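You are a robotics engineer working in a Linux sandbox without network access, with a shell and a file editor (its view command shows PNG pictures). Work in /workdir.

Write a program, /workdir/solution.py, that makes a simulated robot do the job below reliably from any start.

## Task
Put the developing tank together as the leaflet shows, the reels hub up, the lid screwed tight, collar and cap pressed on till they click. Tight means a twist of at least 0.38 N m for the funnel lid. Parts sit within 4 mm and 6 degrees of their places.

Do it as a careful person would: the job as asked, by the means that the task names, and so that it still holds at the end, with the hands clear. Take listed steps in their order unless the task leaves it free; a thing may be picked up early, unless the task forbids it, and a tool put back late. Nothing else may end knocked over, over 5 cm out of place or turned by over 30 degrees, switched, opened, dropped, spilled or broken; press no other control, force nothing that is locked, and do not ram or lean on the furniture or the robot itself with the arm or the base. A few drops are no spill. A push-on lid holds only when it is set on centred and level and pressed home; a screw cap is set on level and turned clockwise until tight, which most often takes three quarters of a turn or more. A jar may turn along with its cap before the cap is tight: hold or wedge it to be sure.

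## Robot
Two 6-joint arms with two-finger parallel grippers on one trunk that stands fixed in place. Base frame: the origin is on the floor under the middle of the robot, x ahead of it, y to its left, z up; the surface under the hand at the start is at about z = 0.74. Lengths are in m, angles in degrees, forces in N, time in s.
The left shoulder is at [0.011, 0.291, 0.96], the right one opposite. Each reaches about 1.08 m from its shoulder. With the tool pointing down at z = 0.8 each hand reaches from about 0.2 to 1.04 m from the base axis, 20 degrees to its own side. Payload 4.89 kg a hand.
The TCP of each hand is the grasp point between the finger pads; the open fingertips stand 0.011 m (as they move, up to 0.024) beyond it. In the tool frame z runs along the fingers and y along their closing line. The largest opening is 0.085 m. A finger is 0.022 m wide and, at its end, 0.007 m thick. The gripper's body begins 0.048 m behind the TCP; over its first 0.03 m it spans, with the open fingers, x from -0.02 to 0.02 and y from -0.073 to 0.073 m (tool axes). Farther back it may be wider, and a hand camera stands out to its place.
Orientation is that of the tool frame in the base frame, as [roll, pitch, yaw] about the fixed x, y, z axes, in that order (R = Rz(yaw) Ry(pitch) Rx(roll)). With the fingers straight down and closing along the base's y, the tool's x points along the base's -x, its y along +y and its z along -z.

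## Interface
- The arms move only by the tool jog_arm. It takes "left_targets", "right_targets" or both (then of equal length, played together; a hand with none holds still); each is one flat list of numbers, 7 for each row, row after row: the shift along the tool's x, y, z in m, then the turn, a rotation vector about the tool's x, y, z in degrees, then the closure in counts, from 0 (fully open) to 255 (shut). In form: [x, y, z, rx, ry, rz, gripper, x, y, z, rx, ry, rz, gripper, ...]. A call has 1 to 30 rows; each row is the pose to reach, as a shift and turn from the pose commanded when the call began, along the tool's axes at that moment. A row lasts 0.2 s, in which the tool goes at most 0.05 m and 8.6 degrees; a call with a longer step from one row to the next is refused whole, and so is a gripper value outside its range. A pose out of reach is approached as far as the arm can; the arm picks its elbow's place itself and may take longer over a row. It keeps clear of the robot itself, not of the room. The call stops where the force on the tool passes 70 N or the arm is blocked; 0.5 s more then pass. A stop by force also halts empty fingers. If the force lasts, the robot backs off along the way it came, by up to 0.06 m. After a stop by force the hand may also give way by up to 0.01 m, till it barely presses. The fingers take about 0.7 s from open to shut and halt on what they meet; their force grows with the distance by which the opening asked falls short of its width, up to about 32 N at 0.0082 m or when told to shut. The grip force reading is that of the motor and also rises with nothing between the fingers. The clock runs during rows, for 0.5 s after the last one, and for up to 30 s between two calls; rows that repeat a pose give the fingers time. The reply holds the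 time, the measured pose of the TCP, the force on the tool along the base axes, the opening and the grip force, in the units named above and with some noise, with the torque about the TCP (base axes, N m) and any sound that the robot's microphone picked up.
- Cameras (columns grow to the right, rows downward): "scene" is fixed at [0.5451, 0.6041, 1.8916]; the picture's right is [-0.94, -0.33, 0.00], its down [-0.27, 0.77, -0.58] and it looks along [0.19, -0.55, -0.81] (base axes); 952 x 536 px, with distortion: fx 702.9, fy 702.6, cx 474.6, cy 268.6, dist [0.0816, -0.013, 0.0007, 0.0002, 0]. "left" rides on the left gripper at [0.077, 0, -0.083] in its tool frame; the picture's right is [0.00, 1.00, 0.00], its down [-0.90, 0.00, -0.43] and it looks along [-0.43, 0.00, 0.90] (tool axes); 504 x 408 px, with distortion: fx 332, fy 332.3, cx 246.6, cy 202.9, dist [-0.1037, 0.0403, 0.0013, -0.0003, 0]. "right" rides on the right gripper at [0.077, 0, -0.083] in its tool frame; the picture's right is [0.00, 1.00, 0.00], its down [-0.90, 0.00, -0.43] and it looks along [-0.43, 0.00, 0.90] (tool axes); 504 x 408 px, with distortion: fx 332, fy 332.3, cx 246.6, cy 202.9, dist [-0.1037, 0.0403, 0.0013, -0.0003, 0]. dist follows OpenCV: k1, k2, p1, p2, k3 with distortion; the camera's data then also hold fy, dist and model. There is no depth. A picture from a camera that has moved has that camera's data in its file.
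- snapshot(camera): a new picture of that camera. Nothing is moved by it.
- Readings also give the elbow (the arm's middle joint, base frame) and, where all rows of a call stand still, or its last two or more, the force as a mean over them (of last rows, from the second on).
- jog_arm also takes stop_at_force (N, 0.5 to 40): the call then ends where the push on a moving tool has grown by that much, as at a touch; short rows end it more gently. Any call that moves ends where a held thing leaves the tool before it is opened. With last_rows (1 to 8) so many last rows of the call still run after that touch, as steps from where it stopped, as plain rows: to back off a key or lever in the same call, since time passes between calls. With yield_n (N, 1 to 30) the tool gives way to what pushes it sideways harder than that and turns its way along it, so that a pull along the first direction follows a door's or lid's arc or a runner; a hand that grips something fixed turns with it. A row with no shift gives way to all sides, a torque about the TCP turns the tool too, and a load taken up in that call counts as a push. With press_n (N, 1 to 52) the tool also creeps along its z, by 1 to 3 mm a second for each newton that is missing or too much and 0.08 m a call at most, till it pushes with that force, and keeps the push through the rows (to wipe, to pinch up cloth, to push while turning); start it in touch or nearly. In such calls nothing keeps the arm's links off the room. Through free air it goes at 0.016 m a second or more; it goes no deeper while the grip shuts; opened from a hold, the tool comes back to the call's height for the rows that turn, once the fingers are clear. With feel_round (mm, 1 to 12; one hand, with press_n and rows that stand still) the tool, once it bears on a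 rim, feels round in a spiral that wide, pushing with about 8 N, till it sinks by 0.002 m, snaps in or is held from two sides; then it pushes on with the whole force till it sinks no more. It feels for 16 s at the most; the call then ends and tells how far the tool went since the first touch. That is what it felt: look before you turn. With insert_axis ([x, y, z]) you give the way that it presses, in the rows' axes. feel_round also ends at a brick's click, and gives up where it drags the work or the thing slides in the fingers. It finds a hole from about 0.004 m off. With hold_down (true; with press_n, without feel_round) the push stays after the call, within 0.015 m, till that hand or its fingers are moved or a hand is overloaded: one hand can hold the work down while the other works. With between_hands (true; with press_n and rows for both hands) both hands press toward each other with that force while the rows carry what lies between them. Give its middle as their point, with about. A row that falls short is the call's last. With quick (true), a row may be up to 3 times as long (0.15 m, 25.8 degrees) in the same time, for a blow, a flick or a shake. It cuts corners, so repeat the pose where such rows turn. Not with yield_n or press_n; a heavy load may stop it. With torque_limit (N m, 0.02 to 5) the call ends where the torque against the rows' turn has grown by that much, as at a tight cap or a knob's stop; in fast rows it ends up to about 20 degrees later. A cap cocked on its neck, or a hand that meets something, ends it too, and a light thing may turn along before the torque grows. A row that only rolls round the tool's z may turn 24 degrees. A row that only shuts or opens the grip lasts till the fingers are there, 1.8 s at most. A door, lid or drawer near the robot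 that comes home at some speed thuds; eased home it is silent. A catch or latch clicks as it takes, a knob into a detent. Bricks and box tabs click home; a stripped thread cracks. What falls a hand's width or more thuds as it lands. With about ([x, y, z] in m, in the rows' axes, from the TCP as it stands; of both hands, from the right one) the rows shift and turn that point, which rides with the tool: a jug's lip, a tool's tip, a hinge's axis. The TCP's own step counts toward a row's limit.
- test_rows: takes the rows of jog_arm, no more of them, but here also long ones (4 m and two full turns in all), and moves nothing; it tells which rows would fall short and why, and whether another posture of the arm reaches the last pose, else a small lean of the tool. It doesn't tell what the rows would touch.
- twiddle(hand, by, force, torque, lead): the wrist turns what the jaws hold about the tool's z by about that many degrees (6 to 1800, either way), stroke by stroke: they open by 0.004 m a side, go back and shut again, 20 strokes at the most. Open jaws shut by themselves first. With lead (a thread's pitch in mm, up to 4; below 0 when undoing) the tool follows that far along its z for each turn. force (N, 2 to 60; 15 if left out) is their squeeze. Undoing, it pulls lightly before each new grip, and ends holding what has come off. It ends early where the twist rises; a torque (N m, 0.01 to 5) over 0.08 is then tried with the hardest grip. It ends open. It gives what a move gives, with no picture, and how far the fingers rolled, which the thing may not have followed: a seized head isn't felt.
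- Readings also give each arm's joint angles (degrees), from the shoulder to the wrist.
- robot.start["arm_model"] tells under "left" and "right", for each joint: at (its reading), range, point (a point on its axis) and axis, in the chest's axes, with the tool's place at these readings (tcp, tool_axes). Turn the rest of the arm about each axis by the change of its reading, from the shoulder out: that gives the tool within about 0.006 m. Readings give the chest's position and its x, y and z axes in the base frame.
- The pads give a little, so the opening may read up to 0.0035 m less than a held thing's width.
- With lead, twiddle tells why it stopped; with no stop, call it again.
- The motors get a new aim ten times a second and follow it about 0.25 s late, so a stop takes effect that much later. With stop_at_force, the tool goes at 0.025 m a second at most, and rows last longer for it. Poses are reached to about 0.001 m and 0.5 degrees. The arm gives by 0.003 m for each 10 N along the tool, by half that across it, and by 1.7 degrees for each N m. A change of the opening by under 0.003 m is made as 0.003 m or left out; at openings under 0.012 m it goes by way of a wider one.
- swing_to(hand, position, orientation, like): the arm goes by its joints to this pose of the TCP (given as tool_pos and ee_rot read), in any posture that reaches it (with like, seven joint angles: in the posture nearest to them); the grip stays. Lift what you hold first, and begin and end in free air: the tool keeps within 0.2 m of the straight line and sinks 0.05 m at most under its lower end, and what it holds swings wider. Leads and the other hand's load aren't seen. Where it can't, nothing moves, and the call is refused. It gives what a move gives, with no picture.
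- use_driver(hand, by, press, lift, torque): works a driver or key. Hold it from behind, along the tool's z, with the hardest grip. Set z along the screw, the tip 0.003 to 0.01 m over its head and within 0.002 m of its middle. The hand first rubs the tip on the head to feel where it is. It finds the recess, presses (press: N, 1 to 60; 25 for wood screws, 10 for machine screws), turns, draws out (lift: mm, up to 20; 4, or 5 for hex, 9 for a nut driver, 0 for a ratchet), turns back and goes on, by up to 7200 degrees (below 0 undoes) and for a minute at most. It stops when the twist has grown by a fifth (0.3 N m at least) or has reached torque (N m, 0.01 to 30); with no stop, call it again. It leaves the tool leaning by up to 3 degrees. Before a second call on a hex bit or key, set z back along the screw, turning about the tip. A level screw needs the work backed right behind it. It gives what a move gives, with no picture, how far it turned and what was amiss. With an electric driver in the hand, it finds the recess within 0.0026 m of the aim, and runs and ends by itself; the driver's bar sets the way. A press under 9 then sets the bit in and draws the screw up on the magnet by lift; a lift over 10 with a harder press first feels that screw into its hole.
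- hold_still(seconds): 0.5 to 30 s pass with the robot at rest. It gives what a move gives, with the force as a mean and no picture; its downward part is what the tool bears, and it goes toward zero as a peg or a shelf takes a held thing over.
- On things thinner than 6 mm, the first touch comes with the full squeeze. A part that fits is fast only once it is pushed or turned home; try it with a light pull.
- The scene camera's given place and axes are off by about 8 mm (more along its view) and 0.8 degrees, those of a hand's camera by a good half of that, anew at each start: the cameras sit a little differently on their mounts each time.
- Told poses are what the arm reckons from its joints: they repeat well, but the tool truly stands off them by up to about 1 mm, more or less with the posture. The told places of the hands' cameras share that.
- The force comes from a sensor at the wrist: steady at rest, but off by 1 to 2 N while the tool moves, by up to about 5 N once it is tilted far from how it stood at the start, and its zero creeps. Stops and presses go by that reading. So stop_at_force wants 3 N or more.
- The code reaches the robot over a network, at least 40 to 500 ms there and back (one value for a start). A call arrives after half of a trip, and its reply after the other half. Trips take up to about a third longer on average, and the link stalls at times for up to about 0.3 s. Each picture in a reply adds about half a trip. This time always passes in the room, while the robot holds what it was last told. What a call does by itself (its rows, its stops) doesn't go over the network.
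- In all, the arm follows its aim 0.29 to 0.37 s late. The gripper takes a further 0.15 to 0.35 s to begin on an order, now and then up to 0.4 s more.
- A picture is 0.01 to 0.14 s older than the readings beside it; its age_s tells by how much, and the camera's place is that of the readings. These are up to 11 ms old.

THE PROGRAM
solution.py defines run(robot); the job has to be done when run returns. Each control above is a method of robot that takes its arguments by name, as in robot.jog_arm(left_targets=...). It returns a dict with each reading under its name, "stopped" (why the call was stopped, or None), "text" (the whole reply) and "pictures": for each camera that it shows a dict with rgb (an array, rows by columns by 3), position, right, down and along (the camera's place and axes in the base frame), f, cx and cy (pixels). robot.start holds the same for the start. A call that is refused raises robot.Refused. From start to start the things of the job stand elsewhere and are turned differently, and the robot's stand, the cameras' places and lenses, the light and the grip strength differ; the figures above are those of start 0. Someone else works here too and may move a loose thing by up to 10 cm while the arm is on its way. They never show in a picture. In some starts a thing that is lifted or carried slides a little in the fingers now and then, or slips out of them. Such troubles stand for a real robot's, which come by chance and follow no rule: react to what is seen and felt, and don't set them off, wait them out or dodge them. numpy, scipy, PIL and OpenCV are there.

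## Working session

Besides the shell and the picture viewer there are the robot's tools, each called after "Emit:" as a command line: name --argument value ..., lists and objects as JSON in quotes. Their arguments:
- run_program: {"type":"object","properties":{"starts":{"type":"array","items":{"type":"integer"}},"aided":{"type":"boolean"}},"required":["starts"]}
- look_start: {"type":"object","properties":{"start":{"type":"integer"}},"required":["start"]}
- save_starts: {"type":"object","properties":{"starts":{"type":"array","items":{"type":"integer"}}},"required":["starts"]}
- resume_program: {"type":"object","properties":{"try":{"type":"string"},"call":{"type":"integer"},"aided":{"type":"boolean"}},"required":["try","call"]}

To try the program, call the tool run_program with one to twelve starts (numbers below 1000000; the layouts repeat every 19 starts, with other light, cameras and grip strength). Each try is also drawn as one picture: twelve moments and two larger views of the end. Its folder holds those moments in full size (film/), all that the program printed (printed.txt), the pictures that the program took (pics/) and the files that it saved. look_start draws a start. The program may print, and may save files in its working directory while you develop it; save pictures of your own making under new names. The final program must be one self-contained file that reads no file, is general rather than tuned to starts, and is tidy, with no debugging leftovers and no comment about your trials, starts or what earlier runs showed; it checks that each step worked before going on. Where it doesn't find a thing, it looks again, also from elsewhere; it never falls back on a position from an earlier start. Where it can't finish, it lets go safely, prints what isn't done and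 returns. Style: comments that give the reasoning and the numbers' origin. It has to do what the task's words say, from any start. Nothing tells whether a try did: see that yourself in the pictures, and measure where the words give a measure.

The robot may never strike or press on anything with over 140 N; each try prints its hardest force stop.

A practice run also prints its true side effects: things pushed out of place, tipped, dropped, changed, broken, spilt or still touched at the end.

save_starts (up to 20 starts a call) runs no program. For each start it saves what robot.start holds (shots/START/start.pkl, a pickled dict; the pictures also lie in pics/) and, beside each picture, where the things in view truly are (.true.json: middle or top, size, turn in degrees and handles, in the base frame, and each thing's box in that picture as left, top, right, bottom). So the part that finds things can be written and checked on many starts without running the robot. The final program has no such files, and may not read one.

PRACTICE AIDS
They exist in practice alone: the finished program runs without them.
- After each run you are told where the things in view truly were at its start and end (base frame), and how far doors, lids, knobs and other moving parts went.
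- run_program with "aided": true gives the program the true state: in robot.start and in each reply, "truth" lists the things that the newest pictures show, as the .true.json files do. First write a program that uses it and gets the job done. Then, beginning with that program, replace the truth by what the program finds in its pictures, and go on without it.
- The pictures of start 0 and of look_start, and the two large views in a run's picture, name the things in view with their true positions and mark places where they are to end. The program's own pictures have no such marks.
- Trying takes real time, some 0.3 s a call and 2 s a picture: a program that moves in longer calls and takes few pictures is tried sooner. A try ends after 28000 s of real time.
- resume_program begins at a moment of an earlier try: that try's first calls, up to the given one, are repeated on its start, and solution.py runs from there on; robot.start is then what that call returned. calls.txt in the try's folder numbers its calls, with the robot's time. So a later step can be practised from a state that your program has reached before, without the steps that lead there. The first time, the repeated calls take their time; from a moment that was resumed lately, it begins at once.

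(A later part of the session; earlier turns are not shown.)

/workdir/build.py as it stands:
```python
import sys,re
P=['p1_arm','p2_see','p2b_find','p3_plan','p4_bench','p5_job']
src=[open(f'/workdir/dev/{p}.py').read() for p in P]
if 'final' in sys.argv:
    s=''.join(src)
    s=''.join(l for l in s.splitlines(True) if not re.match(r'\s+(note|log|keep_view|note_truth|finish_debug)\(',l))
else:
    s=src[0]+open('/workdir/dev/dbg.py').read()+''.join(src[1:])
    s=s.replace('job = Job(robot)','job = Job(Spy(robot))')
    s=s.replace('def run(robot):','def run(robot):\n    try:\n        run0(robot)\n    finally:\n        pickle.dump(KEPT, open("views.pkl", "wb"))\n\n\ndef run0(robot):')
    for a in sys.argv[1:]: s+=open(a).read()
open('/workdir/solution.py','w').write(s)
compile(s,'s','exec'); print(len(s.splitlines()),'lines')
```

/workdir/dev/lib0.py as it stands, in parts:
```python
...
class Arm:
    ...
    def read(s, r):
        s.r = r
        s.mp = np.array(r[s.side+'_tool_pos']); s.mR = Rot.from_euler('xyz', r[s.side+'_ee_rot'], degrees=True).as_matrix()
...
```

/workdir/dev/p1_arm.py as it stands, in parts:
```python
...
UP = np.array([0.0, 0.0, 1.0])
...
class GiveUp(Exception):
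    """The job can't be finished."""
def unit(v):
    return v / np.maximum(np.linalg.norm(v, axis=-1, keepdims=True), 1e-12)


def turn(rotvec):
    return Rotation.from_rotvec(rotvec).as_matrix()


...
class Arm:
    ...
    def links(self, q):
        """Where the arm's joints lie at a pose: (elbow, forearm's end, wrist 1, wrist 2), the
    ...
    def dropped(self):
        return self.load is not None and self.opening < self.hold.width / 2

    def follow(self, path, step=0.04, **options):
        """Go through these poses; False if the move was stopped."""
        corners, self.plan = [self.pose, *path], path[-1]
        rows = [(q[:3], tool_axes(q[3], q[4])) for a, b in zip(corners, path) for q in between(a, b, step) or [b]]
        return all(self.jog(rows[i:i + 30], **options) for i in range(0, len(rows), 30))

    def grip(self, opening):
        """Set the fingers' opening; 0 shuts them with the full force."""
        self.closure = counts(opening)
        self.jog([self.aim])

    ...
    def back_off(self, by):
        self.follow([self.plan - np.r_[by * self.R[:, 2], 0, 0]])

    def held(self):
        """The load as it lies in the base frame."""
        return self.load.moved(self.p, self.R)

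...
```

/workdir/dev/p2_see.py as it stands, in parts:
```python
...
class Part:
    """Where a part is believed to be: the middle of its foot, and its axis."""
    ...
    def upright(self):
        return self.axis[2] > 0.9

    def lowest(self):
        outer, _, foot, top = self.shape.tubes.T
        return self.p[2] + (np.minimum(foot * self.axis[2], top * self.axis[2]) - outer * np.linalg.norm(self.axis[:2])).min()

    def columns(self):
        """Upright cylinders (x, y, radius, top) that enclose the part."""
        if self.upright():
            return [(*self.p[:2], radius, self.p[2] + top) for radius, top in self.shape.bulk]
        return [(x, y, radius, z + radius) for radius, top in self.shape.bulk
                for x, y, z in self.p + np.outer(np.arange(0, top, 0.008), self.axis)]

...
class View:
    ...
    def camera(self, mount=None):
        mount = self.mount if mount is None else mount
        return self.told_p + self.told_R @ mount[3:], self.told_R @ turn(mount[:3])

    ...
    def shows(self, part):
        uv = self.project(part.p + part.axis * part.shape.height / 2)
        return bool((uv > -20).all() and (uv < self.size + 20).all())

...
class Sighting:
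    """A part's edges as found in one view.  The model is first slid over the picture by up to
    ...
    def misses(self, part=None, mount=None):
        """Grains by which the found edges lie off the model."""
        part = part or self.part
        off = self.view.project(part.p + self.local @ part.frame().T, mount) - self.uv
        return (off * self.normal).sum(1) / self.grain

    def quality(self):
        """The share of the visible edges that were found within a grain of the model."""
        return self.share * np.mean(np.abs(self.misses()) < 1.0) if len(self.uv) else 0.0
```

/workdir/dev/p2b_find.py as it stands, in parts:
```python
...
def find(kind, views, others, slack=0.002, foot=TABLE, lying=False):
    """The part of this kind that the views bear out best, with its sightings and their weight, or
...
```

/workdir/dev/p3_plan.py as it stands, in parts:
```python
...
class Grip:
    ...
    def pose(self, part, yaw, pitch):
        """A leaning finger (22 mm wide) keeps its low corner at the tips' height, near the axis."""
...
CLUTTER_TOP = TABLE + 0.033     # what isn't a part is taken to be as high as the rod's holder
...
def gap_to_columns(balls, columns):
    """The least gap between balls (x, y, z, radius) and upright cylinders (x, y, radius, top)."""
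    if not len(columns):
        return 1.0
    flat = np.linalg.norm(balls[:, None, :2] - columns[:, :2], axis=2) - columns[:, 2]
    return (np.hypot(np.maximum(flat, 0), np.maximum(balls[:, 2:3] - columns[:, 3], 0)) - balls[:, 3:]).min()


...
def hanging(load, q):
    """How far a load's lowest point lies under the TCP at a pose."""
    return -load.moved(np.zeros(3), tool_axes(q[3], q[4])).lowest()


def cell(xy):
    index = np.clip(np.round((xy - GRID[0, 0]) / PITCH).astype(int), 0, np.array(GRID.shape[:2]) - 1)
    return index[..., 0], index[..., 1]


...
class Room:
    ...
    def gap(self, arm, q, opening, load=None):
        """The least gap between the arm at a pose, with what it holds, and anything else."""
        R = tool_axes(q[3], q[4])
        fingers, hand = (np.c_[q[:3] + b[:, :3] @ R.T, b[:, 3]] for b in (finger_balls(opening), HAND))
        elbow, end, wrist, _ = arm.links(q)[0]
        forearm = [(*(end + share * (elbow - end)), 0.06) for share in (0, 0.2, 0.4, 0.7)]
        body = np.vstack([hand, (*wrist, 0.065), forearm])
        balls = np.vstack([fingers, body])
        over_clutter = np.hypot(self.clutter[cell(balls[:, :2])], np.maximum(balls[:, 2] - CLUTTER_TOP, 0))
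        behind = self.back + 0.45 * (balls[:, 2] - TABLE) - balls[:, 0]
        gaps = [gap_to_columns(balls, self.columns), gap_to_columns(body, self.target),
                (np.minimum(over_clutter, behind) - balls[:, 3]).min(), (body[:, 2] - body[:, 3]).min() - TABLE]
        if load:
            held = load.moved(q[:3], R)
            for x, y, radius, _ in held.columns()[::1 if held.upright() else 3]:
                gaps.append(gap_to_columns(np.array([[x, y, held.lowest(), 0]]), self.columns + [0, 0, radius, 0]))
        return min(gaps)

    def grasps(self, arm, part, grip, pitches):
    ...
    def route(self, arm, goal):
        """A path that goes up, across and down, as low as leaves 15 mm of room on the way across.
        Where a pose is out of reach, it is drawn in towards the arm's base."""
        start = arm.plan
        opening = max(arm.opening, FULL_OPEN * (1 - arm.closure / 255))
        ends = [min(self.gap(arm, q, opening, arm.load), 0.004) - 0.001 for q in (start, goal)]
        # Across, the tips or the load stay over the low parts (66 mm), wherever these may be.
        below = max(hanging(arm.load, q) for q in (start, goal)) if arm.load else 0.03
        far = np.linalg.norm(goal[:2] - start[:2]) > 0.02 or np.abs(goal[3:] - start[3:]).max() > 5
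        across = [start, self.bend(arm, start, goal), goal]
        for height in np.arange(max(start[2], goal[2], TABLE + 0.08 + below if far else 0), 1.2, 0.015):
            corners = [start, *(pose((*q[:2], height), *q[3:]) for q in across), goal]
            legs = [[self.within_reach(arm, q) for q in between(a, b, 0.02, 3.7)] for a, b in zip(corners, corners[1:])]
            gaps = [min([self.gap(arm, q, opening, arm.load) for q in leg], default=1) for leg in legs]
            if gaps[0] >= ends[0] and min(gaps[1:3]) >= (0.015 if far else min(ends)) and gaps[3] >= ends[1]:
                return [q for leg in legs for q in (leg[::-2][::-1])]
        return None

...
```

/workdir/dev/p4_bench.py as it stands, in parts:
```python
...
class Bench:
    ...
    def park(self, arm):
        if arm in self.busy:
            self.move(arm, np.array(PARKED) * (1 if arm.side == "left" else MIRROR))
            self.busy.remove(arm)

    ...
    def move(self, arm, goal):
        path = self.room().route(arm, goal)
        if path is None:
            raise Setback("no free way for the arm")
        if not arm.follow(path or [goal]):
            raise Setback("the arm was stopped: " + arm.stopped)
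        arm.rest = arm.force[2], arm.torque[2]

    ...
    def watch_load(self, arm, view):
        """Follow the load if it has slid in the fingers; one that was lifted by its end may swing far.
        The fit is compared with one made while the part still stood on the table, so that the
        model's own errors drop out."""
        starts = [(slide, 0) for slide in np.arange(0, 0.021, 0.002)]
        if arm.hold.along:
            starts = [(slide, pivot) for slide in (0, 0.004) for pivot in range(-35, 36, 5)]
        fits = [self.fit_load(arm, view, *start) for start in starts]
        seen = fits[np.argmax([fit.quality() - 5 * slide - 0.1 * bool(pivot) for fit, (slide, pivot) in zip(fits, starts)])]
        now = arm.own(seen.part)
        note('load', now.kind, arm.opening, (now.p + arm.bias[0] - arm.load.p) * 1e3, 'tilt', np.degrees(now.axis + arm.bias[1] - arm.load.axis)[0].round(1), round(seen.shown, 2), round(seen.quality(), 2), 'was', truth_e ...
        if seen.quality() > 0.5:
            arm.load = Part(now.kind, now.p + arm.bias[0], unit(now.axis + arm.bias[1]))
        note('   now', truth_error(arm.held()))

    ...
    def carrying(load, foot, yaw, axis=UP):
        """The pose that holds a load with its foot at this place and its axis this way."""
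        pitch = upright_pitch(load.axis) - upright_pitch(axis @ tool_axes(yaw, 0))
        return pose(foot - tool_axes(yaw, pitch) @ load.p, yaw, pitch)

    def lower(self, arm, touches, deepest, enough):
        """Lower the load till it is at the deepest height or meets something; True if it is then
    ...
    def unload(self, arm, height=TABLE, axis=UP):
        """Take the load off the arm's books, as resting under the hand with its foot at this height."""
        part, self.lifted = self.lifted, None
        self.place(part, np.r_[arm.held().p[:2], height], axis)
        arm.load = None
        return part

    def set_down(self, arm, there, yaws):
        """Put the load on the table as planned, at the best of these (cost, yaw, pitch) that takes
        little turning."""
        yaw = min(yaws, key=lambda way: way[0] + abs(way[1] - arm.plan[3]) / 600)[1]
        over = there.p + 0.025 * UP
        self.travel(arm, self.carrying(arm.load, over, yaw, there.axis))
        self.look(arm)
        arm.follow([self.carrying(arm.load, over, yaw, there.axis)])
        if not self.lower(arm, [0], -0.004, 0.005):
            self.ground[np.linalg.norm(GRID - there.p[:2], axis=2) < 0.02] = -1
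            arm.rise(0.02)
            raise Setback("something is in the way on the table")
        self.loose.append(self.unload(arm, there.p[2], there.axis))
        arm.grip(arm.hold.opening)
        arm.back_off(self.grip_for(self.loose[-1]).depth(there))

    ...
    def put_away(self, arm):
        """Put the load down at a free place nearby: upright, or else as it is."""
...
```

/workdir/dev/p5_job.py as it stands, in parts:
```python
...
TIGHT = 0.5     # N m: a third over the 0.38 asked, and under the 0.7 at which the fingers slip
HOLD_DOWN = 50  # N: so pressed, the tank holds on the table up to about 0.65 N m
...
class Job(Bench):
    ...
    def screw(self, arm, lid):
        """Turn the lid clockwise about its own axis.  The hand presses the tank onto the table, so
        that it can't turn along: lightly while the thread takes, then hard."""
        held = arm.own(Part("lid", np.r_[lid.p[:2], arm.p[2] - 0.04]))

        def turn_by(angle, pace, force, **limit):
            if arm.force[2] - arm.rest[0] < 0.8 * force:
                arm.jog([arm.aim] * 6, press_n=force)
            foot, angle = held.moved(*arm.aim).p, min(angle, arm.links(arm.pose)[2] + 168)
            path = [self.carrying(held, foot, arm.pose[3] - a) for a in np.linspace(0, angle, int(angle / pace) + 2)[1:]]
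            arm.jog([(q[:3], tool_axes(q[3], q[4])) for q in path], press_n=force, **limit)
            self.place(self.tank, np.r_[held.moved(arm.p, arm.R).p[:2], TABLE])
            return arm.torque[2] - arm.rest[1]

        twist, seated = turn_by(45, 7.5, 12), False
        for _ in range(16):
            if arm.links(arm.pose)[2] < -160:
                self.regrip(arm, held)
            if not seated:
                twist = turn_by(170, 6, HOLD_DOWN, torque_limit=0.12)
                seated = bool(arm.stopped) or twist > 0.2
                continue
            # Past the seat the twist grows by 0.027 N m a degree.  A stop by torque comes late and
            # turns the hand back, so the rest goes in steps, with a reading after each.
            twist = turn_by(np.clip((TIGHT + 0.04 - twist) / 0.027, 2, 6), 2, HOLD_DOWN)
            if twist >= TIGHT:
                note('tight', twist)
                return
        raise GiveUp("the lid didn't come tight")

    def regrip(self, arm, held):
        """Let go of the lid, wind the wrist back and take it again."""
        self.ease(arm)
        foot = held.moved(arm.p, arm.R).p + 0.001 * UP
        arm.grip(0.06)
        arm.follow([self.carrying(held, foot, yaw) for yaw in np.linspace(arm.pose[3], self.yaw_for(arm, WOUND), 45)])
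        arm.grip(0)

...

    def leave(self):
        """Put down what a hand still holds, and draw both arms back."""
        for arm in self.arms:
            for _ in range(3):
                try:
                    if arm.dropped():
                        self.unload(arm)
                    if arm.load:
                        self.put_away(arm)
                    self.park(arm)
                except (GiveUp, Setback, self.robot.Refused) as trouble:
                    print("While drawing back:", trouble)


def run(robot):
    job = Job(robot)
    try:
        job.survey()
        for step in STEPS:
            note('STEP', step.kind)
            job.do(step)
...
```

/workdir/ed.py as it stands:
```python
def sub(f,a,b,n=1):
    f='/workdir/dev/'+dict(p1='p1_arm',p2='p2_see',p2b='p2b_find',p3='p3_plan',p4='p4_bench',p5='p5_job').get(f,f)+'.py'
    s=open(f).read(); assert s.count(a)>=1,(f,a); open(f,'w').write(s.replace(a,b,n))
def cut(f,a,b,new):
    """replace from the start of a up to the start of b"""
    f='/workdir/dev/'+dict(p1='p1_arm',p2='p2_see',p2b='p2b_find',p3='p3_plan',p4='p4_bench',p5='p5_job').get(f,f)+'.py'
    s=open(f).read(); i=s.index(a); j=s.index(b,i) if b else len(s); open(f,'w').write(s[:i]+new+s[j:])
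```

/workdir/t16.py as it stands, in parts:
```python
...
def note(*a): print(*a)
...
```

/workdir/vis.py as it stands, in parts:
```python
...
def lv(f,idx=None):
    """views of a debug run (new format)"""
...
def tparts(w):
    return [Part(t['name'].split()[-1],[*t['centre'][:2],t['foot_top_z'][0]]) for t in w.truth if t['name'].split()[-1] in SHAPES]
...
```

View /workdir/runs/022_start1/film.png

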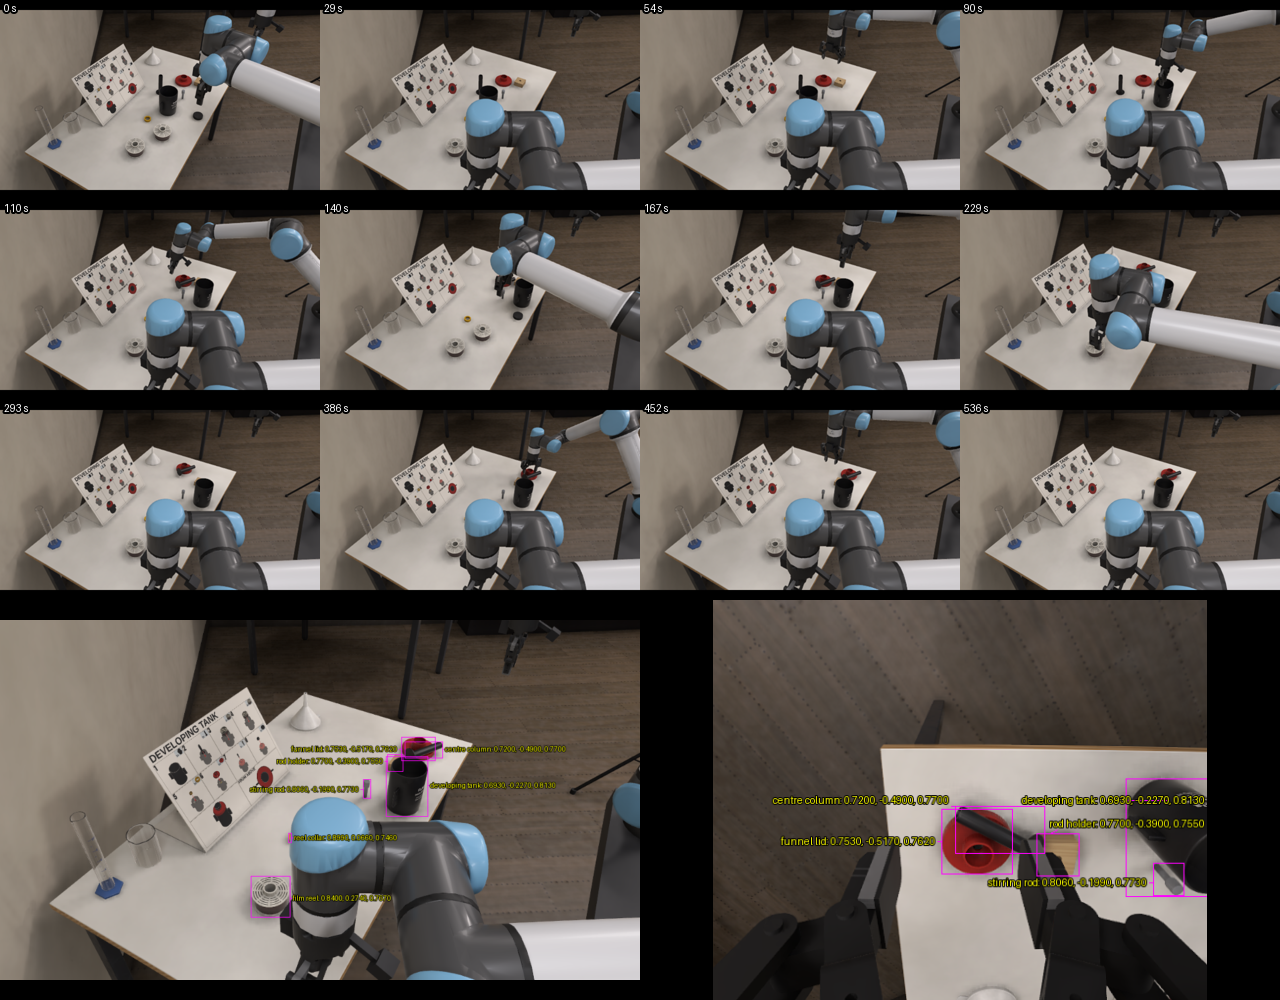

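```bash
cd /workdir; grep -h "^load" runs/01[6-9]*/log.txt runs/02*/log.txt | sed -e 's/  */ /g' -e 's/\[ /[/g' -e 's/ \]/]/g' | awk '{k=$2; i=1; while($i!="tilt")i++; key=k" "($NF>20&&$NF!="was"?"lying":"up"); n[key]++; sh[key]=sh[key]" "$(i+2)"/"$(i+3)"/"$(i+1)} END{for(k in n) print k, n[k], substr(sh[k],1,420)}'
```

```text
lid up 28  0.76/0.7/-0.8 0.76/0.84/0.0 0.75/0.79/-0.3 0.75/0.89/0.0 0.75/0.84/-0.2 0.76/0.81/-0.1 0.75/0.7/-0.0 0.76/0.79/0.3 0.74/0.82/-0.4 0.75/0.85/-0.2 0.76/0.63/0.2 0.74/0.8/0.1 0.75/0.87/-0.1 0.75/0.85/0.2 0.76/0.84/0.1 0.74/0.81/-0.3 0.81/0.58/0.9 0.75/0.88/0.1 0.76/0.85/0.0 0.75/0.59/0.0 0.75/0.58/-0.5 0.75/0.74/-0.1 0.75/0.86/0.4 0.73/0.85/-0.2 0.74/0.87/-0.1 0.75/0.66/-0.1 0.74/0.68/-0.0 0.75/0.71/-0.7
lid lying 2  0.76/0.78/0.6 0.75/0.79/-0.1
reel up 45  0.62/0.84/0.0 0.64/0.84/0.1 0.65/0.75/0.0 0.66/0.75/0.1 0.66/0.77/0.1 0.6/0.85/0.1 0.62/0.87/0.1 0.62/0.87/0.0 0.62/0.85/0.2 0.63/0.83/0.2 0.61/0.86/0.1 0.62/0.86/0.0 0.62/0.85/0.0 0.63/0.85/0.1 0.61/0.89/0.1 0.62/0.86/0.2 0.61/0.88/0.1 0.62/0.79/0.2 0.64/0.82/0.0 0.62/0.81/0.0 0.62/0.85/0.2 0.63/0.84/0.2 0.62/0.84/0.1 0.67/0.87/0.0 0.62/0.87/0.0 0.59/0.84/0.2 0.63/0.86/0.1 0.64/0.88/0.1 0.64/0.89/0.2 0.61/0.84/0.2 
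cap up 14  0.63/1.0/-0.8 0.63/1.0/-0.5 0.61/1.0/-1.5 0.63/0.96/-0.7 0.63/1.0/-0.3 0.65/1.0/-0.6 0.65/1.0/-0.5 0.66/0.98/-0.4 0.61/1.0/-0.7 0.62/0.98/-0.7 0.61/1.0/-0.3 0.62/1.0/-0.8 0.62/1.0/-0.7 0.63/1.0/-0.6
collar up 25  0.71/0.91/1.0 0.71/0.98/0.6 0.7/1.0/0.3 0.7/0.94/0.6 0.71/0.99/0.7 0.76/0.9/-3.7 0.71/1.0/0.6 0.7/0.99/0.8 0.7/0.98/0.1 0.71/1.0/0.2 0.66/0.89/0.4 0.71/0.99/0.7 0.71/1.0/0.3 0.71/0.99/0.8 0.71/0.99/1.0 0.7/1.0/0.2 0.69/1.0/0.3 0.71/1.0/0.5 0.71/1.0/1.0 0.7/1.0/0.8 0.66/0.91/0.4 0.72/1.0/1.8 0.72/1.0/0.2 0.72/0.92/-0.3 0.7/0.98/0.9
rod lying 6  0.61/0.99/0.0 0.58/0.95/0.0 0.62/0.33/0.0 0.59/0.79/-0.0 0.59/0.71/0.0 0.59/0.81/-0.0
column lying 5  0.86/0.98/-0.0 0.42/0.8/-2.8 0.43/0.77/-0.0 0.2/1.0/-34.2 0.18/1.0/-0.2
rod up 42  0.55/0.87/5.0 0.56/0.91/-0.3 0.56/0.93/-0.5 0.56/0.92/-0.2 0.57/0.92/0.2 0.57/0.91/-0.3 0.58/0.95/1.4 0.58/0.33/0.0 0.59/0.9/0.0 0.56/0.6/-0.0 0.68/0.41/0.0 0.59/0.94/-0.0 0.59/0.93/0.0 0.58/0.98/0.0 0.58/0.97/0.0 0.58/0.86/0.0 0.58/0.95/-0.0 0.54/0.59/-0.0 0.6/0.93/-0.0 0.58/0.89/-0.0 0.58/0.69/0.0 0.6/0.97/0.0 0.59/0.95/0.0 0.59/0.95/0.0 0.57/0.98/0.0 0.59/0.63/0.0 0.58/0.93/0.0 0.63/0.21/0.0 0.61/0.75/-0.0 0.58/0
tank up 9  0.33/0.65/0.0 0.23/1.0/-0.0 0.35/0.67/0.9 0.3/0.71/0.1 0.3/0.67/0.1 0.32/1.0/0.0 0.3/0.48/-0.1 0.33/0.48/1.0 0.33/0.65/-0.1
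column up 39  0.72/0.67/0.2 0.78/0.72/-1.1 0.75/0.66/2.2 0.73/0.67/0.1 0.72/0.63/0.4 0.72/0.65/-0.1 0.72/0.64/0.0 0.74/0.69/-0.6 0.79/0.74/-0.5 0.83/0.76/0.1 0.78/0.79/0.1 0.75/0.69/0.0 0.78/0.84/0.1 0.76/0.78/0.0 0.74/0.64/0.7 0.76/0.74/0.1 0.81/0.73/0.1 0.73/0.81/0.0 0.73/0.86/0.0 0.74/0.8/0.1 0.7/0.79/0.0 0.76/0.76/0.0 0.76/0.76/0.0 0.75/0.83/0.1 0.73/0.76/0.2 0.78/0.74/0.0 0.74/0.75/0.1 0.71/0.83/0.1 0.82/0.72/0.1 0.72/0.72/0
```

```bash
cd /workdir; cat vis.py t9.py vi.py t6.py
```

```text
import pickle, json, numpy as np, cv2
exec(open('/workdir/dev/p1_arm.py').read()); exec(open('/workdir/dev/p2_see.py').read())
exec(open('/workdir/dev/p2b_find.py').read())
np.set_printoptions(precision=4,suppress=True,linewidth=200)
def truthparts(s):
    t={}
    for c in ('scene','left','right'):
        for x in json.load(open(f'/workdir/shots/{s%19}/pics/000_{c}.true.json'))['things']: t[(x['name'],tuple(x['centre']))]=x
    return [Part(x['name'].split()[-1],[*x['centre'][:2],TABLE]) for x in t.values() if x['name'].split()[-1] in SHAPES and 'leaflet' not in x['name']]
def draw(view,parts,sights=(),scale=2,gamma=.7):
    im=(np.clip(view.rgb*.8,0,1)**gamma*255).astype(np.uint8); im=np.where(view.free[...,None]>0,im,im//2+np.array([0,0,90],np.uint8))
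    im=cv2.resize(im,None,fx=scale,fy=scale,interpolation=cv2.INTER_CUBIC)
    for p in parts:
        e=Edges(p,view,[o for o in parts if o is not p])
        for u in e.uv: cv2.circle(im,tuple(np.clip(np.round((u+.5)*scale-.5),-9999,9999).astype(int)),1,(0,255,0),-1)
    for s in sights:
        if s.view is view:
            for u in s.uv: cv2.circle(im,tuple(np.round((u+.5)*scale-.5).astype(int)),1,(255,0,255),-1)
    return im
def save(ims,cols=2,f='/workdir/v/a.png'):
    h=max(i.shape[0] for i in ims); w=max(i.shape[1] for i in ims)
    W=np.zeros((h*((len(ims)+cols-1)//cols),w*cols,3),np.uint8)
    for k,i in enumerate(ims): W[k//cols*h:k//cols*h+i.shape[0],k%cols*w:k%cols*w+i.shape[1]]=i
    cv2.imwrite(f,W[...,::-1])
class FakeRobot: pass
def loadviews(f):
    st=int(f.split('start')[1].split('/')[0]); rb=FakeRobot(); rb.start=pickle.load(open(f'/workdir/shots/{st%19}/start.pkl','rb'))
    arms={k:Arm(rb,k) for k in ('left','right')}
    vs=[]
    for v in pickle.load(open(f,'rb')):
        a=arms[v['side']]; a.p,a.R,a.opening=v['p'],v['R'],v['opening']
        w=View(v['pic'],a); w.side=v['side']; w.truth=v.get('truth'); w.pic=v['pic']; vs.append(w)
    return vs,{k:a.mount for k,a in arms.items()}
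def lv(f,idx=None):
    """views of a debug run (new format)"""
    class A: pass
    out=[]
    for i,v in enumerate(pickle.load(open(f if f.endswith('pkl') else f'/workdir/runs/{f}/views.pkl','rb'))):
        if idx is not None and i not in idx: out.append(None); continue
        a=A(); a.mount,a.opening,a.p,a.R,a.camera_at,a.camera_axes=v['mount'],v['opening'],v['p'],v['R'],v['at'],v['axes']
        w=View(v['pic'],a); w.truth=v['truth']; w.pic=v['pic']; w.call=v['call']; w.load=v['load'] and Part(*v['load']).moved(a.p,a.R); out.append(w)
    return out
def tparts(w):
    return [Part(t['name'].split()[-1],[*t['centre'][:2],t['foot_top_z'][0]]) for t in w.truth if t['name'].split()[-1] in SHAPES]
def raw(w,scale=1.25,gamma=.6,text=''):
    im=cv2.resize((np.clip(w.rgb*.8,0,1)**gamma*255).astype(np.uint8),None,fx=scale,fy=scale,interpolation=cv2.INTER_CUBIC)
    cv2.putText(im,text,(4,16),0,.5,(255,255,0),1); return im
if __name__=="__main__" and "vis.py" in __import__("sys").argv[0]:
    import sys
    idx=[int(a) for a in sys.argv[2].split(',')]; V=lv(sys.argv[1],idx); sc=float(sys.argv[3]) if len(sys.argv)>3 else 1.25
    save([raw(V[i],sc,text=f'{i} #{V[i].call}') for i in idx],cols=int(sys.argv[4]) if len(sys.argv)>4 else 3)
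import sys
exec(open('vis.py').read().split("if __name__")[0])
run=sys.argv[1]; items=[a.split(':') for a in sys.argv[2:]]
V=lv(run,[int(i) for i,_ in items]); ims=[]
for i,k in items:
    w=V[int(i)]; P=tparts(w); p=[q for q in P if q.kind==k][0]
    if w.load and w.load.kind!=k: w.free=w.uncovered([w.load])
    s=sight(p,w,[q for q in P if q is not p]); m=s.misses()
    print(i,k,(s.part.p-p.p)*1e3,round(s.shown,2),round(s.share,2),round(s.quality(),2))
    loc=np.c_[np.hypot(*s.local[:,:2].T),s.local[:,2]].round(4)
    for key in sorted({tuple(l) for l in loc}):
        sel=(loc==key).all(1)
        if sel.sum()>3: print('    ',key,sel.sum(),np.median(m[sel]).round(2),m[sel].std().round(2))
    ims.append(draw(w,[s.part],[s],gamma=.6))
save(ims)
import re,glob,sys
def views_for(pattern,runs):
    out=[]
    for d in sorted(glob.glob(f'/workdir/runs/{runs}')):
        last=None
        for l in open(d+'/log.txt'):
            if l.startswith('    view'): last=int(l.split()[1])
            elif re.search(pattern,l): out.append((d.split('/')[-1],last,l.strip()))
    return out
from vis import *
import sys,time,glob
def survey(vs,mounts):
    found=[]
    for kind in ('lid','reel','reel','collar','tank'):
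        f=find(kind,vs,[p for p,_ in found],slack=.008)
        if f: found.append(f)
    calibrate(found,list(mounts.values()))
    parts=[p for p,_ in found]
    for v in vs: v.free=v.unmasked()
    for kind in ('column','cap','rod'):
        f=find(kind,vs,parts)
        if f: parts.append(f[0])
    cf=[confirm(p,vs,[o for o in parts if o is not p],.003) for p in parts]
    calibrate([(p,c[0]) for p,c in zip(parts,cf)],list(mounts.values()))
    return parts,cf
if __name__=='__main__':
  for d in sorted(glob.glob('runs/013_start*')):
    s=int(d.split('start')[1]); t0=time.time()
    vs,mounts=loadviews(d+'/views.pkl'); T=truthparts(s)
    if len(sys.argv)>1: vs=[v for i,v in enumerate(vs) if str(i%5) in sys.argv[1]]
    parts,cf=survey(vs,mounts)
    out=[]
    for p,c in zip(parts,cf):
        t=min([t for t in T if t.kind==p.kind],key=lambda t:np.linalg.norm(t.p-p.p)); e=(p.p-t.p)*1e3
        out.append(f"{p.kind[:3]} {e[0]:.1f},{e[1]:.1f} n{len(c[0])} w{c[1]:.1f}")
    print(s,len(parts),f'{time.time()-t0:.0f}s',' | '.join(out))
    if s in(8,11): print([np.r_[np.degrees(m[:3]),m[3:]*1e3].round(2) for m in mounts.values()])
```

```bash
cd /workdir; rm -rf dev_bak3; cp -r dev dev_bak3; grep -c "^relay tank" runs/01[3-9]*/log.txt runs/02[01]*/log.txt | grep -v ":0"; cat > /tmp/e.py <<'EOF'
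from ed import *
cut('p5','        twist, seated = turn_by(45, 7.5, 12), False','    def regrip','''        twist, wary, turned = turn_by(45, 7.5, 12), 0, 45
        while turned < 900:     # the thread is some 250 degrees long, and may begin a turn later
            if arm.links(arm.pose)[2] < -160:
                self.regrip(arm, held)
            yaw = arm.pose[3]
            if wary or twist > 0.25:
                # Past the seat the twist grows by 0.027 N m a degree.  A stop by torque comes late
                # and turns the hand back, so the rest goes in steps, with a reading after each.
                twist = turn_by(np.clip((TIGHT + 0.04 - twist) / 0.027, 2, 6), 2, HOLD_DOWN)
                wary = max(wary - 1, 0)
                if twist >= TIGHT:
                    note('tight', twist, turned)
                    return
            else:
                twist = turn_by(170, 6, HOLD_DOWN, torque_limit=0.12)
                wary = 4 if arm.stopped else 0      # so many steps tell the seat from a rough spot
            turned += max(yaw - arm.pose[3], 6)
        raise GiveUp("the lid didn't come tight")

''')
sub('p4','''        if seen.quality() > 0.5:
            arm.load = Part(''','''        if seen.quality() > 0.5 and seen.shown > 0.3:
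            arm.load = Part(''')
sub('p4','''        arm.follow([self.carrying(arm.load, over, yaw, there.axis)])
''','''        self.move(arm, self.carrying(arm.load, over, yaw, there.axis))
''')
# low carrying
sub('p3','''            for x, y, radius, _ in held.columns()[::1 if held.upright() else 3]:
                gaps.append(gap_to_columns(np.array([[x, y, held.lowest(), 0]]), self.columns + [0, 0, radius, 0]))
''','''            for x, y, radius, _ in held.columns()[::1 if held.upright() else 3]:
                gaps.append(gap_to_columns(np.array([[x, y, held.lowest(), 0]]), self.columns + [0, 0, radius, 0]))
                gaps.append(max(self.clutter[cell(np.array([x, y]))] - radius, held.lowest() - CLUTTER_TOP))
''')
sub('p3','''        # Across, the tips or the load stay over the low parts (66 mm), wherever these may be.
        below = max(hanging(arm.load, q) for q in (start, goal)) if arm.load else 0.03
''','''        # Empty fingers stay over the low parts (66 mm), wherever these may be; a load, which might
        # fall, stays close to the table.
        least = 0.015 + max(hanging(arm.load, q) for q in (start, goal)) if arm.load else 0.11
''')
sub('p3','TABLE + 0.08 + below if far else 0','TABLE + least if far else 0')
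EOF
python3 /tmp/e.py; sed -n 1,200p runs/013_start1/log.txt | grep -c . ; grep -h "^relay" runs/01[5-9]*/log.txt runs/02[01]*/log.txt | cut -c1-60 | sort | uniq -c | sort -rn | head -30
```

```text
runs/016_start1/log.txt:1
runs/016_start16/log.txt:1
runs/017_start1/log.txt:1
runs/017_start16/log.txt:1
runs/017_start2/log.txt:1
runs/017_start4/log.txt:1
runs/018_start13/log.txt:2
runs/018_start14/log.txt:1
runs/019_start2/log.txt:1
runs/021_start1/log.txt:1
0
      8 relay rod right -150 0 0 [ 0.74 -0.08  0.74] [0. 0. 1.]
      2 relay reel left 0 0 0 [0.72 0.14 0.74] [0. 0. 1.]
      2 relay column right 15 20 [ 0.84 -0.11]
      1 relay tank right 45 0 0 [0.72 0.11]
      1 relay tank right 0 0 [ 0.69 -0.23]
      1 relay tank right 0 0 0 [ 0.69 -0.23]
      1 relay tank right 0 0 0 [ 0.69 -0.23  0.74] [0. 0. 1.]
      1 relay tank left 15 0 [0.84 0.37]
      1 relay tank left 15 0 0 [0.84 0.37]
      1 relay tank left 0 10 10 [0.88 0.24]
      1 relay tank left 0 0 0 [0.9  0.32]
      1 relay tank left 0 0 0 [0.85 0.46]
      1 relay tank left 0 0 0 [0.85 0.46 0.74] [0. 0. 1.]
      1 relay tank left 0 0 0 [0.76 0.52]
      1 relay rod right 92.31569345305434 -30 55 [ 0.91 -0.43  0.74]
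      1 relay rod right 30.181681202146905 45 -40 [ 0.91 -0.41  0.74
      1 relay rod right 0 0 0 [ 0.78 -0.07]
      1 relay rod right 0 0 0 [ 0.66 -0.2 ]
      1 relay rod right -150 0 0 [ 0.8  -0.05  0.74] [0. 0. 1.]
      1 relay rod right -117.32959457250458 -45 40 [ 0.74 -0.23  0.7
      1 relay rod left 80.56012034917315 -30 55 [0.82 0.17]
      1 relay rod left 79.62623457704913 -30 55 [0.82 0.17]
      1 relay rod left 79.4166876822612 -30 55 [0.82 0.17]
      1 relay rod left 79.23641752076665 -30 55 [0.82 0.17]
      1 relay rod left 73.85157963714664 -30 55 [0.82 0.18]
      1 relay rod left 73.50364285199421 -30 55 [0.82 0.18]
      1 relay rod left -160.52326196226565 -45 40 [ 0.76 -0.24  0.74
      1 relay reel right -15 20 20 [0.84 0.04]
      1 relay reel left 135 -10 [0.9  0.22]
      1 relay reel left 135 -10 -10 [0.9  0.22]sed: can't read runs/013_start1/log.txt: No such file or directory
```

```bash
cd /workdir; cat > t17.py <<'EOF'
import sys,glob
exec(open('vis.py').read().split("if __name__")[0])
def adj(part,ss):
    p,axis=part.p.copy(),part.axis.copy(); ac=unit(np.cross(UP,axis))
    def m(x):
        part.axis=turn(20*(x[2]*UP+x[3]*ac))@axis; part.p=p+[x[0],x[1],0]
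        return np.concatenate([s.misses(part) for s in ss]+[x/0.01])
    m(least_squares(m,np.zeros(4),loss='cauchy',f_scale=.5,x_scale=1e-3).x)
for run in sys.argv[1:]:
    D=pickle.load(open(f'runs/{run}/views.pkl','rb'))
    idx=[i for i,v in enumerate(D) if not v['load'] and any(t['name'].endswith('column') and t['tilt']>45 for t in v['truth'])]
    V=lv(run,idx[:40])
    for i in idx[:40]:
        w=V[i]; t=[t for t in w.truth if t['name'].endswith('column')][0]
        others=[p for p in tparts(w) if p.kind!='column']
        h=find('column',[w],others,lying=True)
        if not h: print(run,i,'none',t['tilt'],t['centre'],w.shows(Part('column',t['centre']))); continue
        part=h[0]; q0=h[1][0].quality()
        for k in range(3):
            s=Sighting(part,w,others,0,3.0 if k<2 else 2.); adj(part,[s])
        c=part.p+part.axis*.0665
        print(run,i,'true',t['tilt'],'fit %.1f'%np.degrees(np.arccos(part.axis[2])),'q %.2f -> %.2f shown %.2f'%(q0,s.quality(),s.shown),((c-t['centre'])*1e3).round(1),'dist %.2f'%np.linalg.norm(w.camera()[0]-c))
EOF
python3 t17.py 022_start1 022_start5 022_start7 022_start9
```

```text
022_start1 15 none 90 [0.843, -0.332, 0.77] True
022_start1 16 none 90 [0.843, -0.332, 0.77] False
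022_start1 17 none 90 [0.843, -0.332, 0.77] False
022_start1 18 none 90 [0.843, -0.332, 0.77] False
022_start1 19 none 90 [0.843, -0.332, 0.77] False
022_start1 20 none 90 [0.843, -0.332, 0.77] False
022_start1 21 none 90 [0.843, -0.332, 0.77] True
022_start1 22 none 90 [0.843, -0.332, 0.77] True
022_start1 23 true 90 fit 91.2 q 0.76 -> 0.82 shown 0.52 [ 1.5 -1.4 -3.6] dist 0.50
022_start1 24 none 90 [0.843, -0.332, 0.77] True
022_start1 25 none 90 [0.843, -0.332, 0.77] True
022_start1 26 none 90 [0.843, -0.332, 0.77] True
022_start1 27 none 90 [0.843, -0.332, 0.77] True
022_start1 29 none 90 [0.901, -0.466, 0.77] False
022_start1 30 none 90 [0.901, -0.466, 0.77] False
022_start1 31 none 90 [0.901, -0.466, 0.77] False
022_start1 32 none 90 [0.901, -0.466, 0.77] False
022_start1 33 none 90 [0.901, -0.466, 0.77] False
022_start1 34 none 90 [0.901, -0.466, 0.77] False
022_start1 35 none 90 [0.901, -0.466, 0.77] False
022_start1 36 none 90 [0.901, -0.466, 0.77] True
022_start1 37 none 90 [0.901, -0.466, 0.77] True
022_start1 38 none 90 [0.901, -0.466, 0.77] False
022_start1 39 none 90 [0.901, -0.466, 0.77] True
022_start1 40 none 90 [0.901, -0.466, 0.77] False
022_start1 41 none 90 [0.901, -0.466, 0.77] False
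022_start1 42 none 90 [0.901, -0.466, 0.77] False
022_start1 43 none 90 [0.901, -0.466, 0.77] False
022_start1 44 none 90 [0.901, -0.466, 0.77] False
022_start1 45 none 90 [0.901, -0.466, 0.77] False
022_start1 46 none 90 [0.901, -0.466, 0.77] False
022_start1 47 none 90 [0.901, -0.466, 0.77] True
022_start1 48 none 90 [0.901, -0.466, 0.77] True
022_start1 49 none 90 [0.901, -0.466, 0.77] False
022_start1 50 none 90 [0.901, -0.466, 0.77] False
022_start1 51 none 90 [0.901, -0.466, 0.77] False
022_start1 52 true 90 fit 99.0 q 0.82 -> 0.95 shown 0.44 [  8.6 -14.6 -12.6] dist 0.46
022_start1 53 none 90 [0.901, -0.466, 0.77] True
022_start1 54 none 90 [0.901, -0.466, 0.77] True
022_start1 56 none 90 [0.72, -0.49, 0.77] False
022_start5 12 none 97 [0.912, -0.217, 0.76] True
022_start5 13 none 97 [0.912, -0.217, 0.76] False
022_start5 14 none 97 [0.912, -0.217, 0.76] False
022_start5 15 true 97 fit 96.5 q 0.85 -> 0.85 shown 1.00 [-0.2  1.1  0.3] dist 0.50
022_start5 16 true 97 fit 106.2 q 1.00 -> 0.74 shown 0.54 [  8.   -8.3 -10.7] dist 0.64
022_start5 17 none 97 [0.912, -0.217, 0.76] False
022_start5 18 none 97 [0.912, -0.217, 0.76] True
022_start5 19 true 97 fit 97.9 q 0.60 -> 0.60 shown 1.00 [-0.5  2.1 -1.4] dist 0.45
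022_start5 20 true 97 fit 95.9 q 0.93 -> 0.98 shown 1.00 [-0.4  0.4  0.9] dist 0.44
022_start5 21 true 97 fit 98.1 q 0.79 -> 0.79 shown 0.75 [ 0.2  1.5 -1.6] dist 0.53
022_start5 22 true 97 fit 98.1 q 0.76 -> 0.75 shown 1.00 [-0.7  0.4 -1.6] dist 0.36
022_start5 23 true 97 fit 98.1 q 0.84 -> 0.87 shown 0.89 [ 1.1  1.6 -1.5] dist 0.20
022_start5 24 none 97 [0.912, -0.217, 0.76] True
022_start7 15 true 97 fit 96.4 q 1.00 -> 1.00 shown 1.00 [-0.3  0.7  0.4] dist 0.43
022_start7 16 true 97 fit 96.7 q 0.81 -> 0.81 shown 0.88 [0.4 0.2 0. ] dist 0.17
022_start7 17 none 97 [0.97, -0.125, 0.76] False
022_start7 20 none 97 [0.858, -0.096, 0.76] True
022_start7 21 none 97 [0.858, -0.096, 0.76] True
022_start7 22 none 97 [0.858, -0.096, 0.76] True
022_start9 12 true 97 fit 96.6 q 0.85 -> 0.85 shown 1.00 [-0.8 -0.1  0.1] dist 0.42
022_start9 13 true 97 fit 97.8 q 0.69 -> 0.75 shown 0.81 [-1.5  0.  -1.2] dist 0.19
022_start9 14 none 97 [0.865, 0.058, 0.76] False
```

```bash
cd /workdir; python3 vis.py 022_start1 15,21,24,26,27,53 0.85 3
```

```text
(no output)
```

View /workdir/v/a.png

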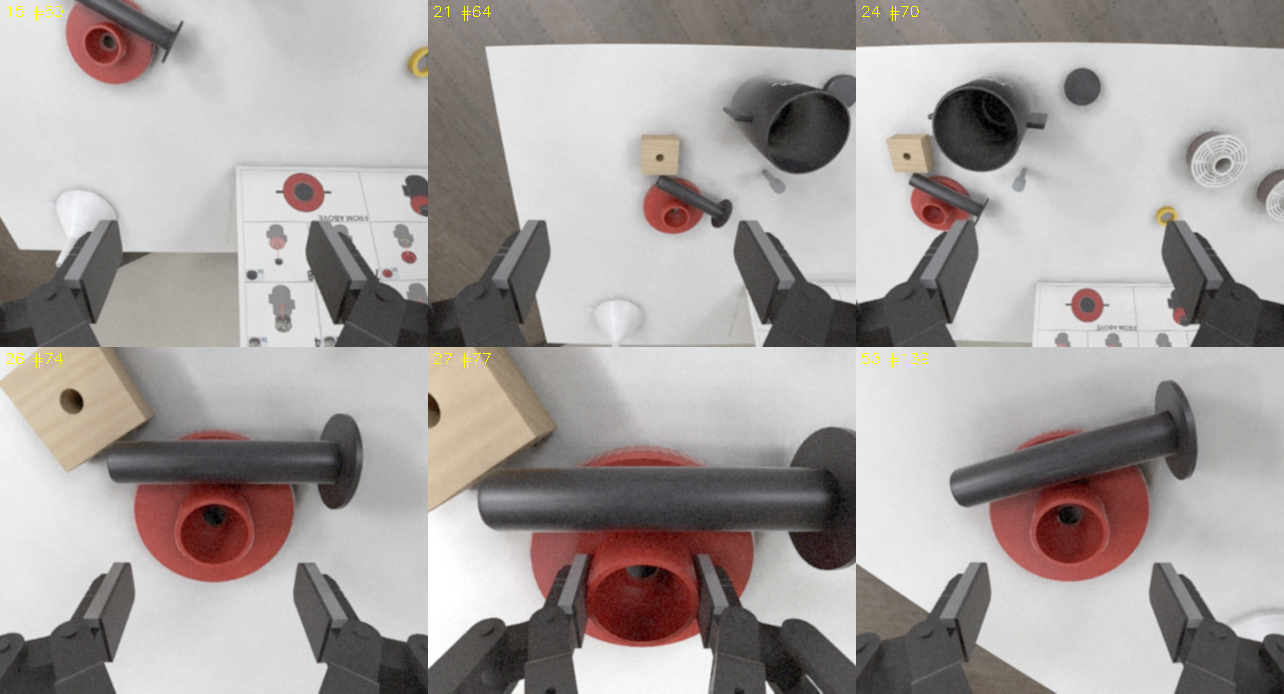

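```bash
cd /workdir; cat > /tmp/e.py <<'EOF'
from ed import *
sub('p3','''        ends = [min(self.gap(arm, q, opening, arm.load), 0.004) - 0.001 for q in (start, goal)]
''','''        ends = [min(self.gap(arm, q, opening, arm.load), 0.004) - 0.001 for q in (start, goal)]
        if ends[1] < -0.006:
            return None
''')
cut('p5','    def leave(self):','def run(robot)','''    def leave(self):
        """Put down what a hand still holds, if need be just where it is, and draw both arms back."""
        for arm in self.arms:
            for attempt in range(4):
                try:
                    if arm.dropped():
                        self.unload(arm)
                    if arm.load and attempt < 2:
                        self.put_away(arm)
                    elif arm.load:
                        self.lower(arm, [0], -0.004, 1.0)
                        self.unload(arm)
                        arm.grip(arm.hold.opening)
                        arm.back_off(0.05)
                    self.park(arm)
                except (GiveUp, Setback, self.robot.Refused) as trouble:
                    print("While drawing back:", trouble)


''')
EOF
python3 /tmp/e.py; python3 build.py
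```

```text
1515 lines
```

Emit:
run_program --starts '[20,23]' --aided true

```text
start 20: the program ran to its end; ended at 432 s after 208 calls; force stops 0; side effects: none; picture: runs/023_start20/film.png
truly, at the start (base frame, m): developing tank middle [0.838, -0.061, 0.813], turned -96.0 degrees; centre column middle [0.955, -0.181, 0.807], turned -33.0 degrees; film reel middle [0.84, 0.274, 0.767], turned 119.0 degrees; film reel middle [0.772, 0.123, 0.767], turned 178.0 degrees; stirring rod middle [0.806, -0.199, 0.773], turned 69.0 degrees; reel collar middle [0.899, 0.066, 0.746], turned -171.0 degrees; funnel lid middle [0.875, -0.359, 0.762], turned -4.0 degrees; tank cap middle [0.663, -0.101, 0.748], turned 129.0 degrees; rod holder middle [0.77, -0.39, 0.755], turned -90.0 degrees
truly, at the end (base frame, m): developing tank middle [0.694, -0.225, 0.813], turned -94.0 degrees; reel collar middle [0.695, -0.224, 0.863], turned 171.0 degrees; funnel lid middle [0.694, -0.225, 0.894], turned -8.0 degrees; tank cap middle [0.694, -0.225, 0.912], turned 159.0 degrees; rod holder middle [0.77, -0.39, 0.755], turned -90.0 degrees
Trying again: the collar wasn't seen where it had been
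Trying again: the rod slipped out of the fingers
The tank is put together.

start 23: the program ran to its end; ended at 558 s after 234 calls; force stops 0; side effects: none; picture: runs/023_start23/film.png
truly, at the start (base frame, m): developing tank middle [0.81, -0.008, 0.813], turned -13.0 degrees; centre column middle [0.741, 0.339, 0.807], turned -42.0 degrees; film reel middle [0.797, 0.214, 0.767], turned 92.0 degrees; film reel middle [0.974, 0.151, 0.767], turned 20.0 degrees; stirring rod middle [0.708, -0.171, 0.773], turned 61.0 degrees; reel collar middle [0.943, -0.029, 0.746], turned 120.0 degrees; funnel lid middle [0.895, -0.222, 0.762], turned 17.0 degrees; tank cap middle [0.91, -0.434, 0.748], turned 95.0 degrees; rod holder middle [0.82, -0.34, 0.755], turned -90.0 degrees
truly, at the end (base frame, m): developing tank middle [0.888, 0.325, 0.813], turned -9.0 degrees; funnel lid middle [0.888, 0.325, 0.894], turned 149.0 degrees; tank cap middle [0.888, 0.325, 0.912], turned 58.0 degrees
Trying again: the reel slipped out of the fingers
Trying again: the reel slipped out of the fingers
Trying again: the cap slipped out of the fingers
The tank is put together.
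```

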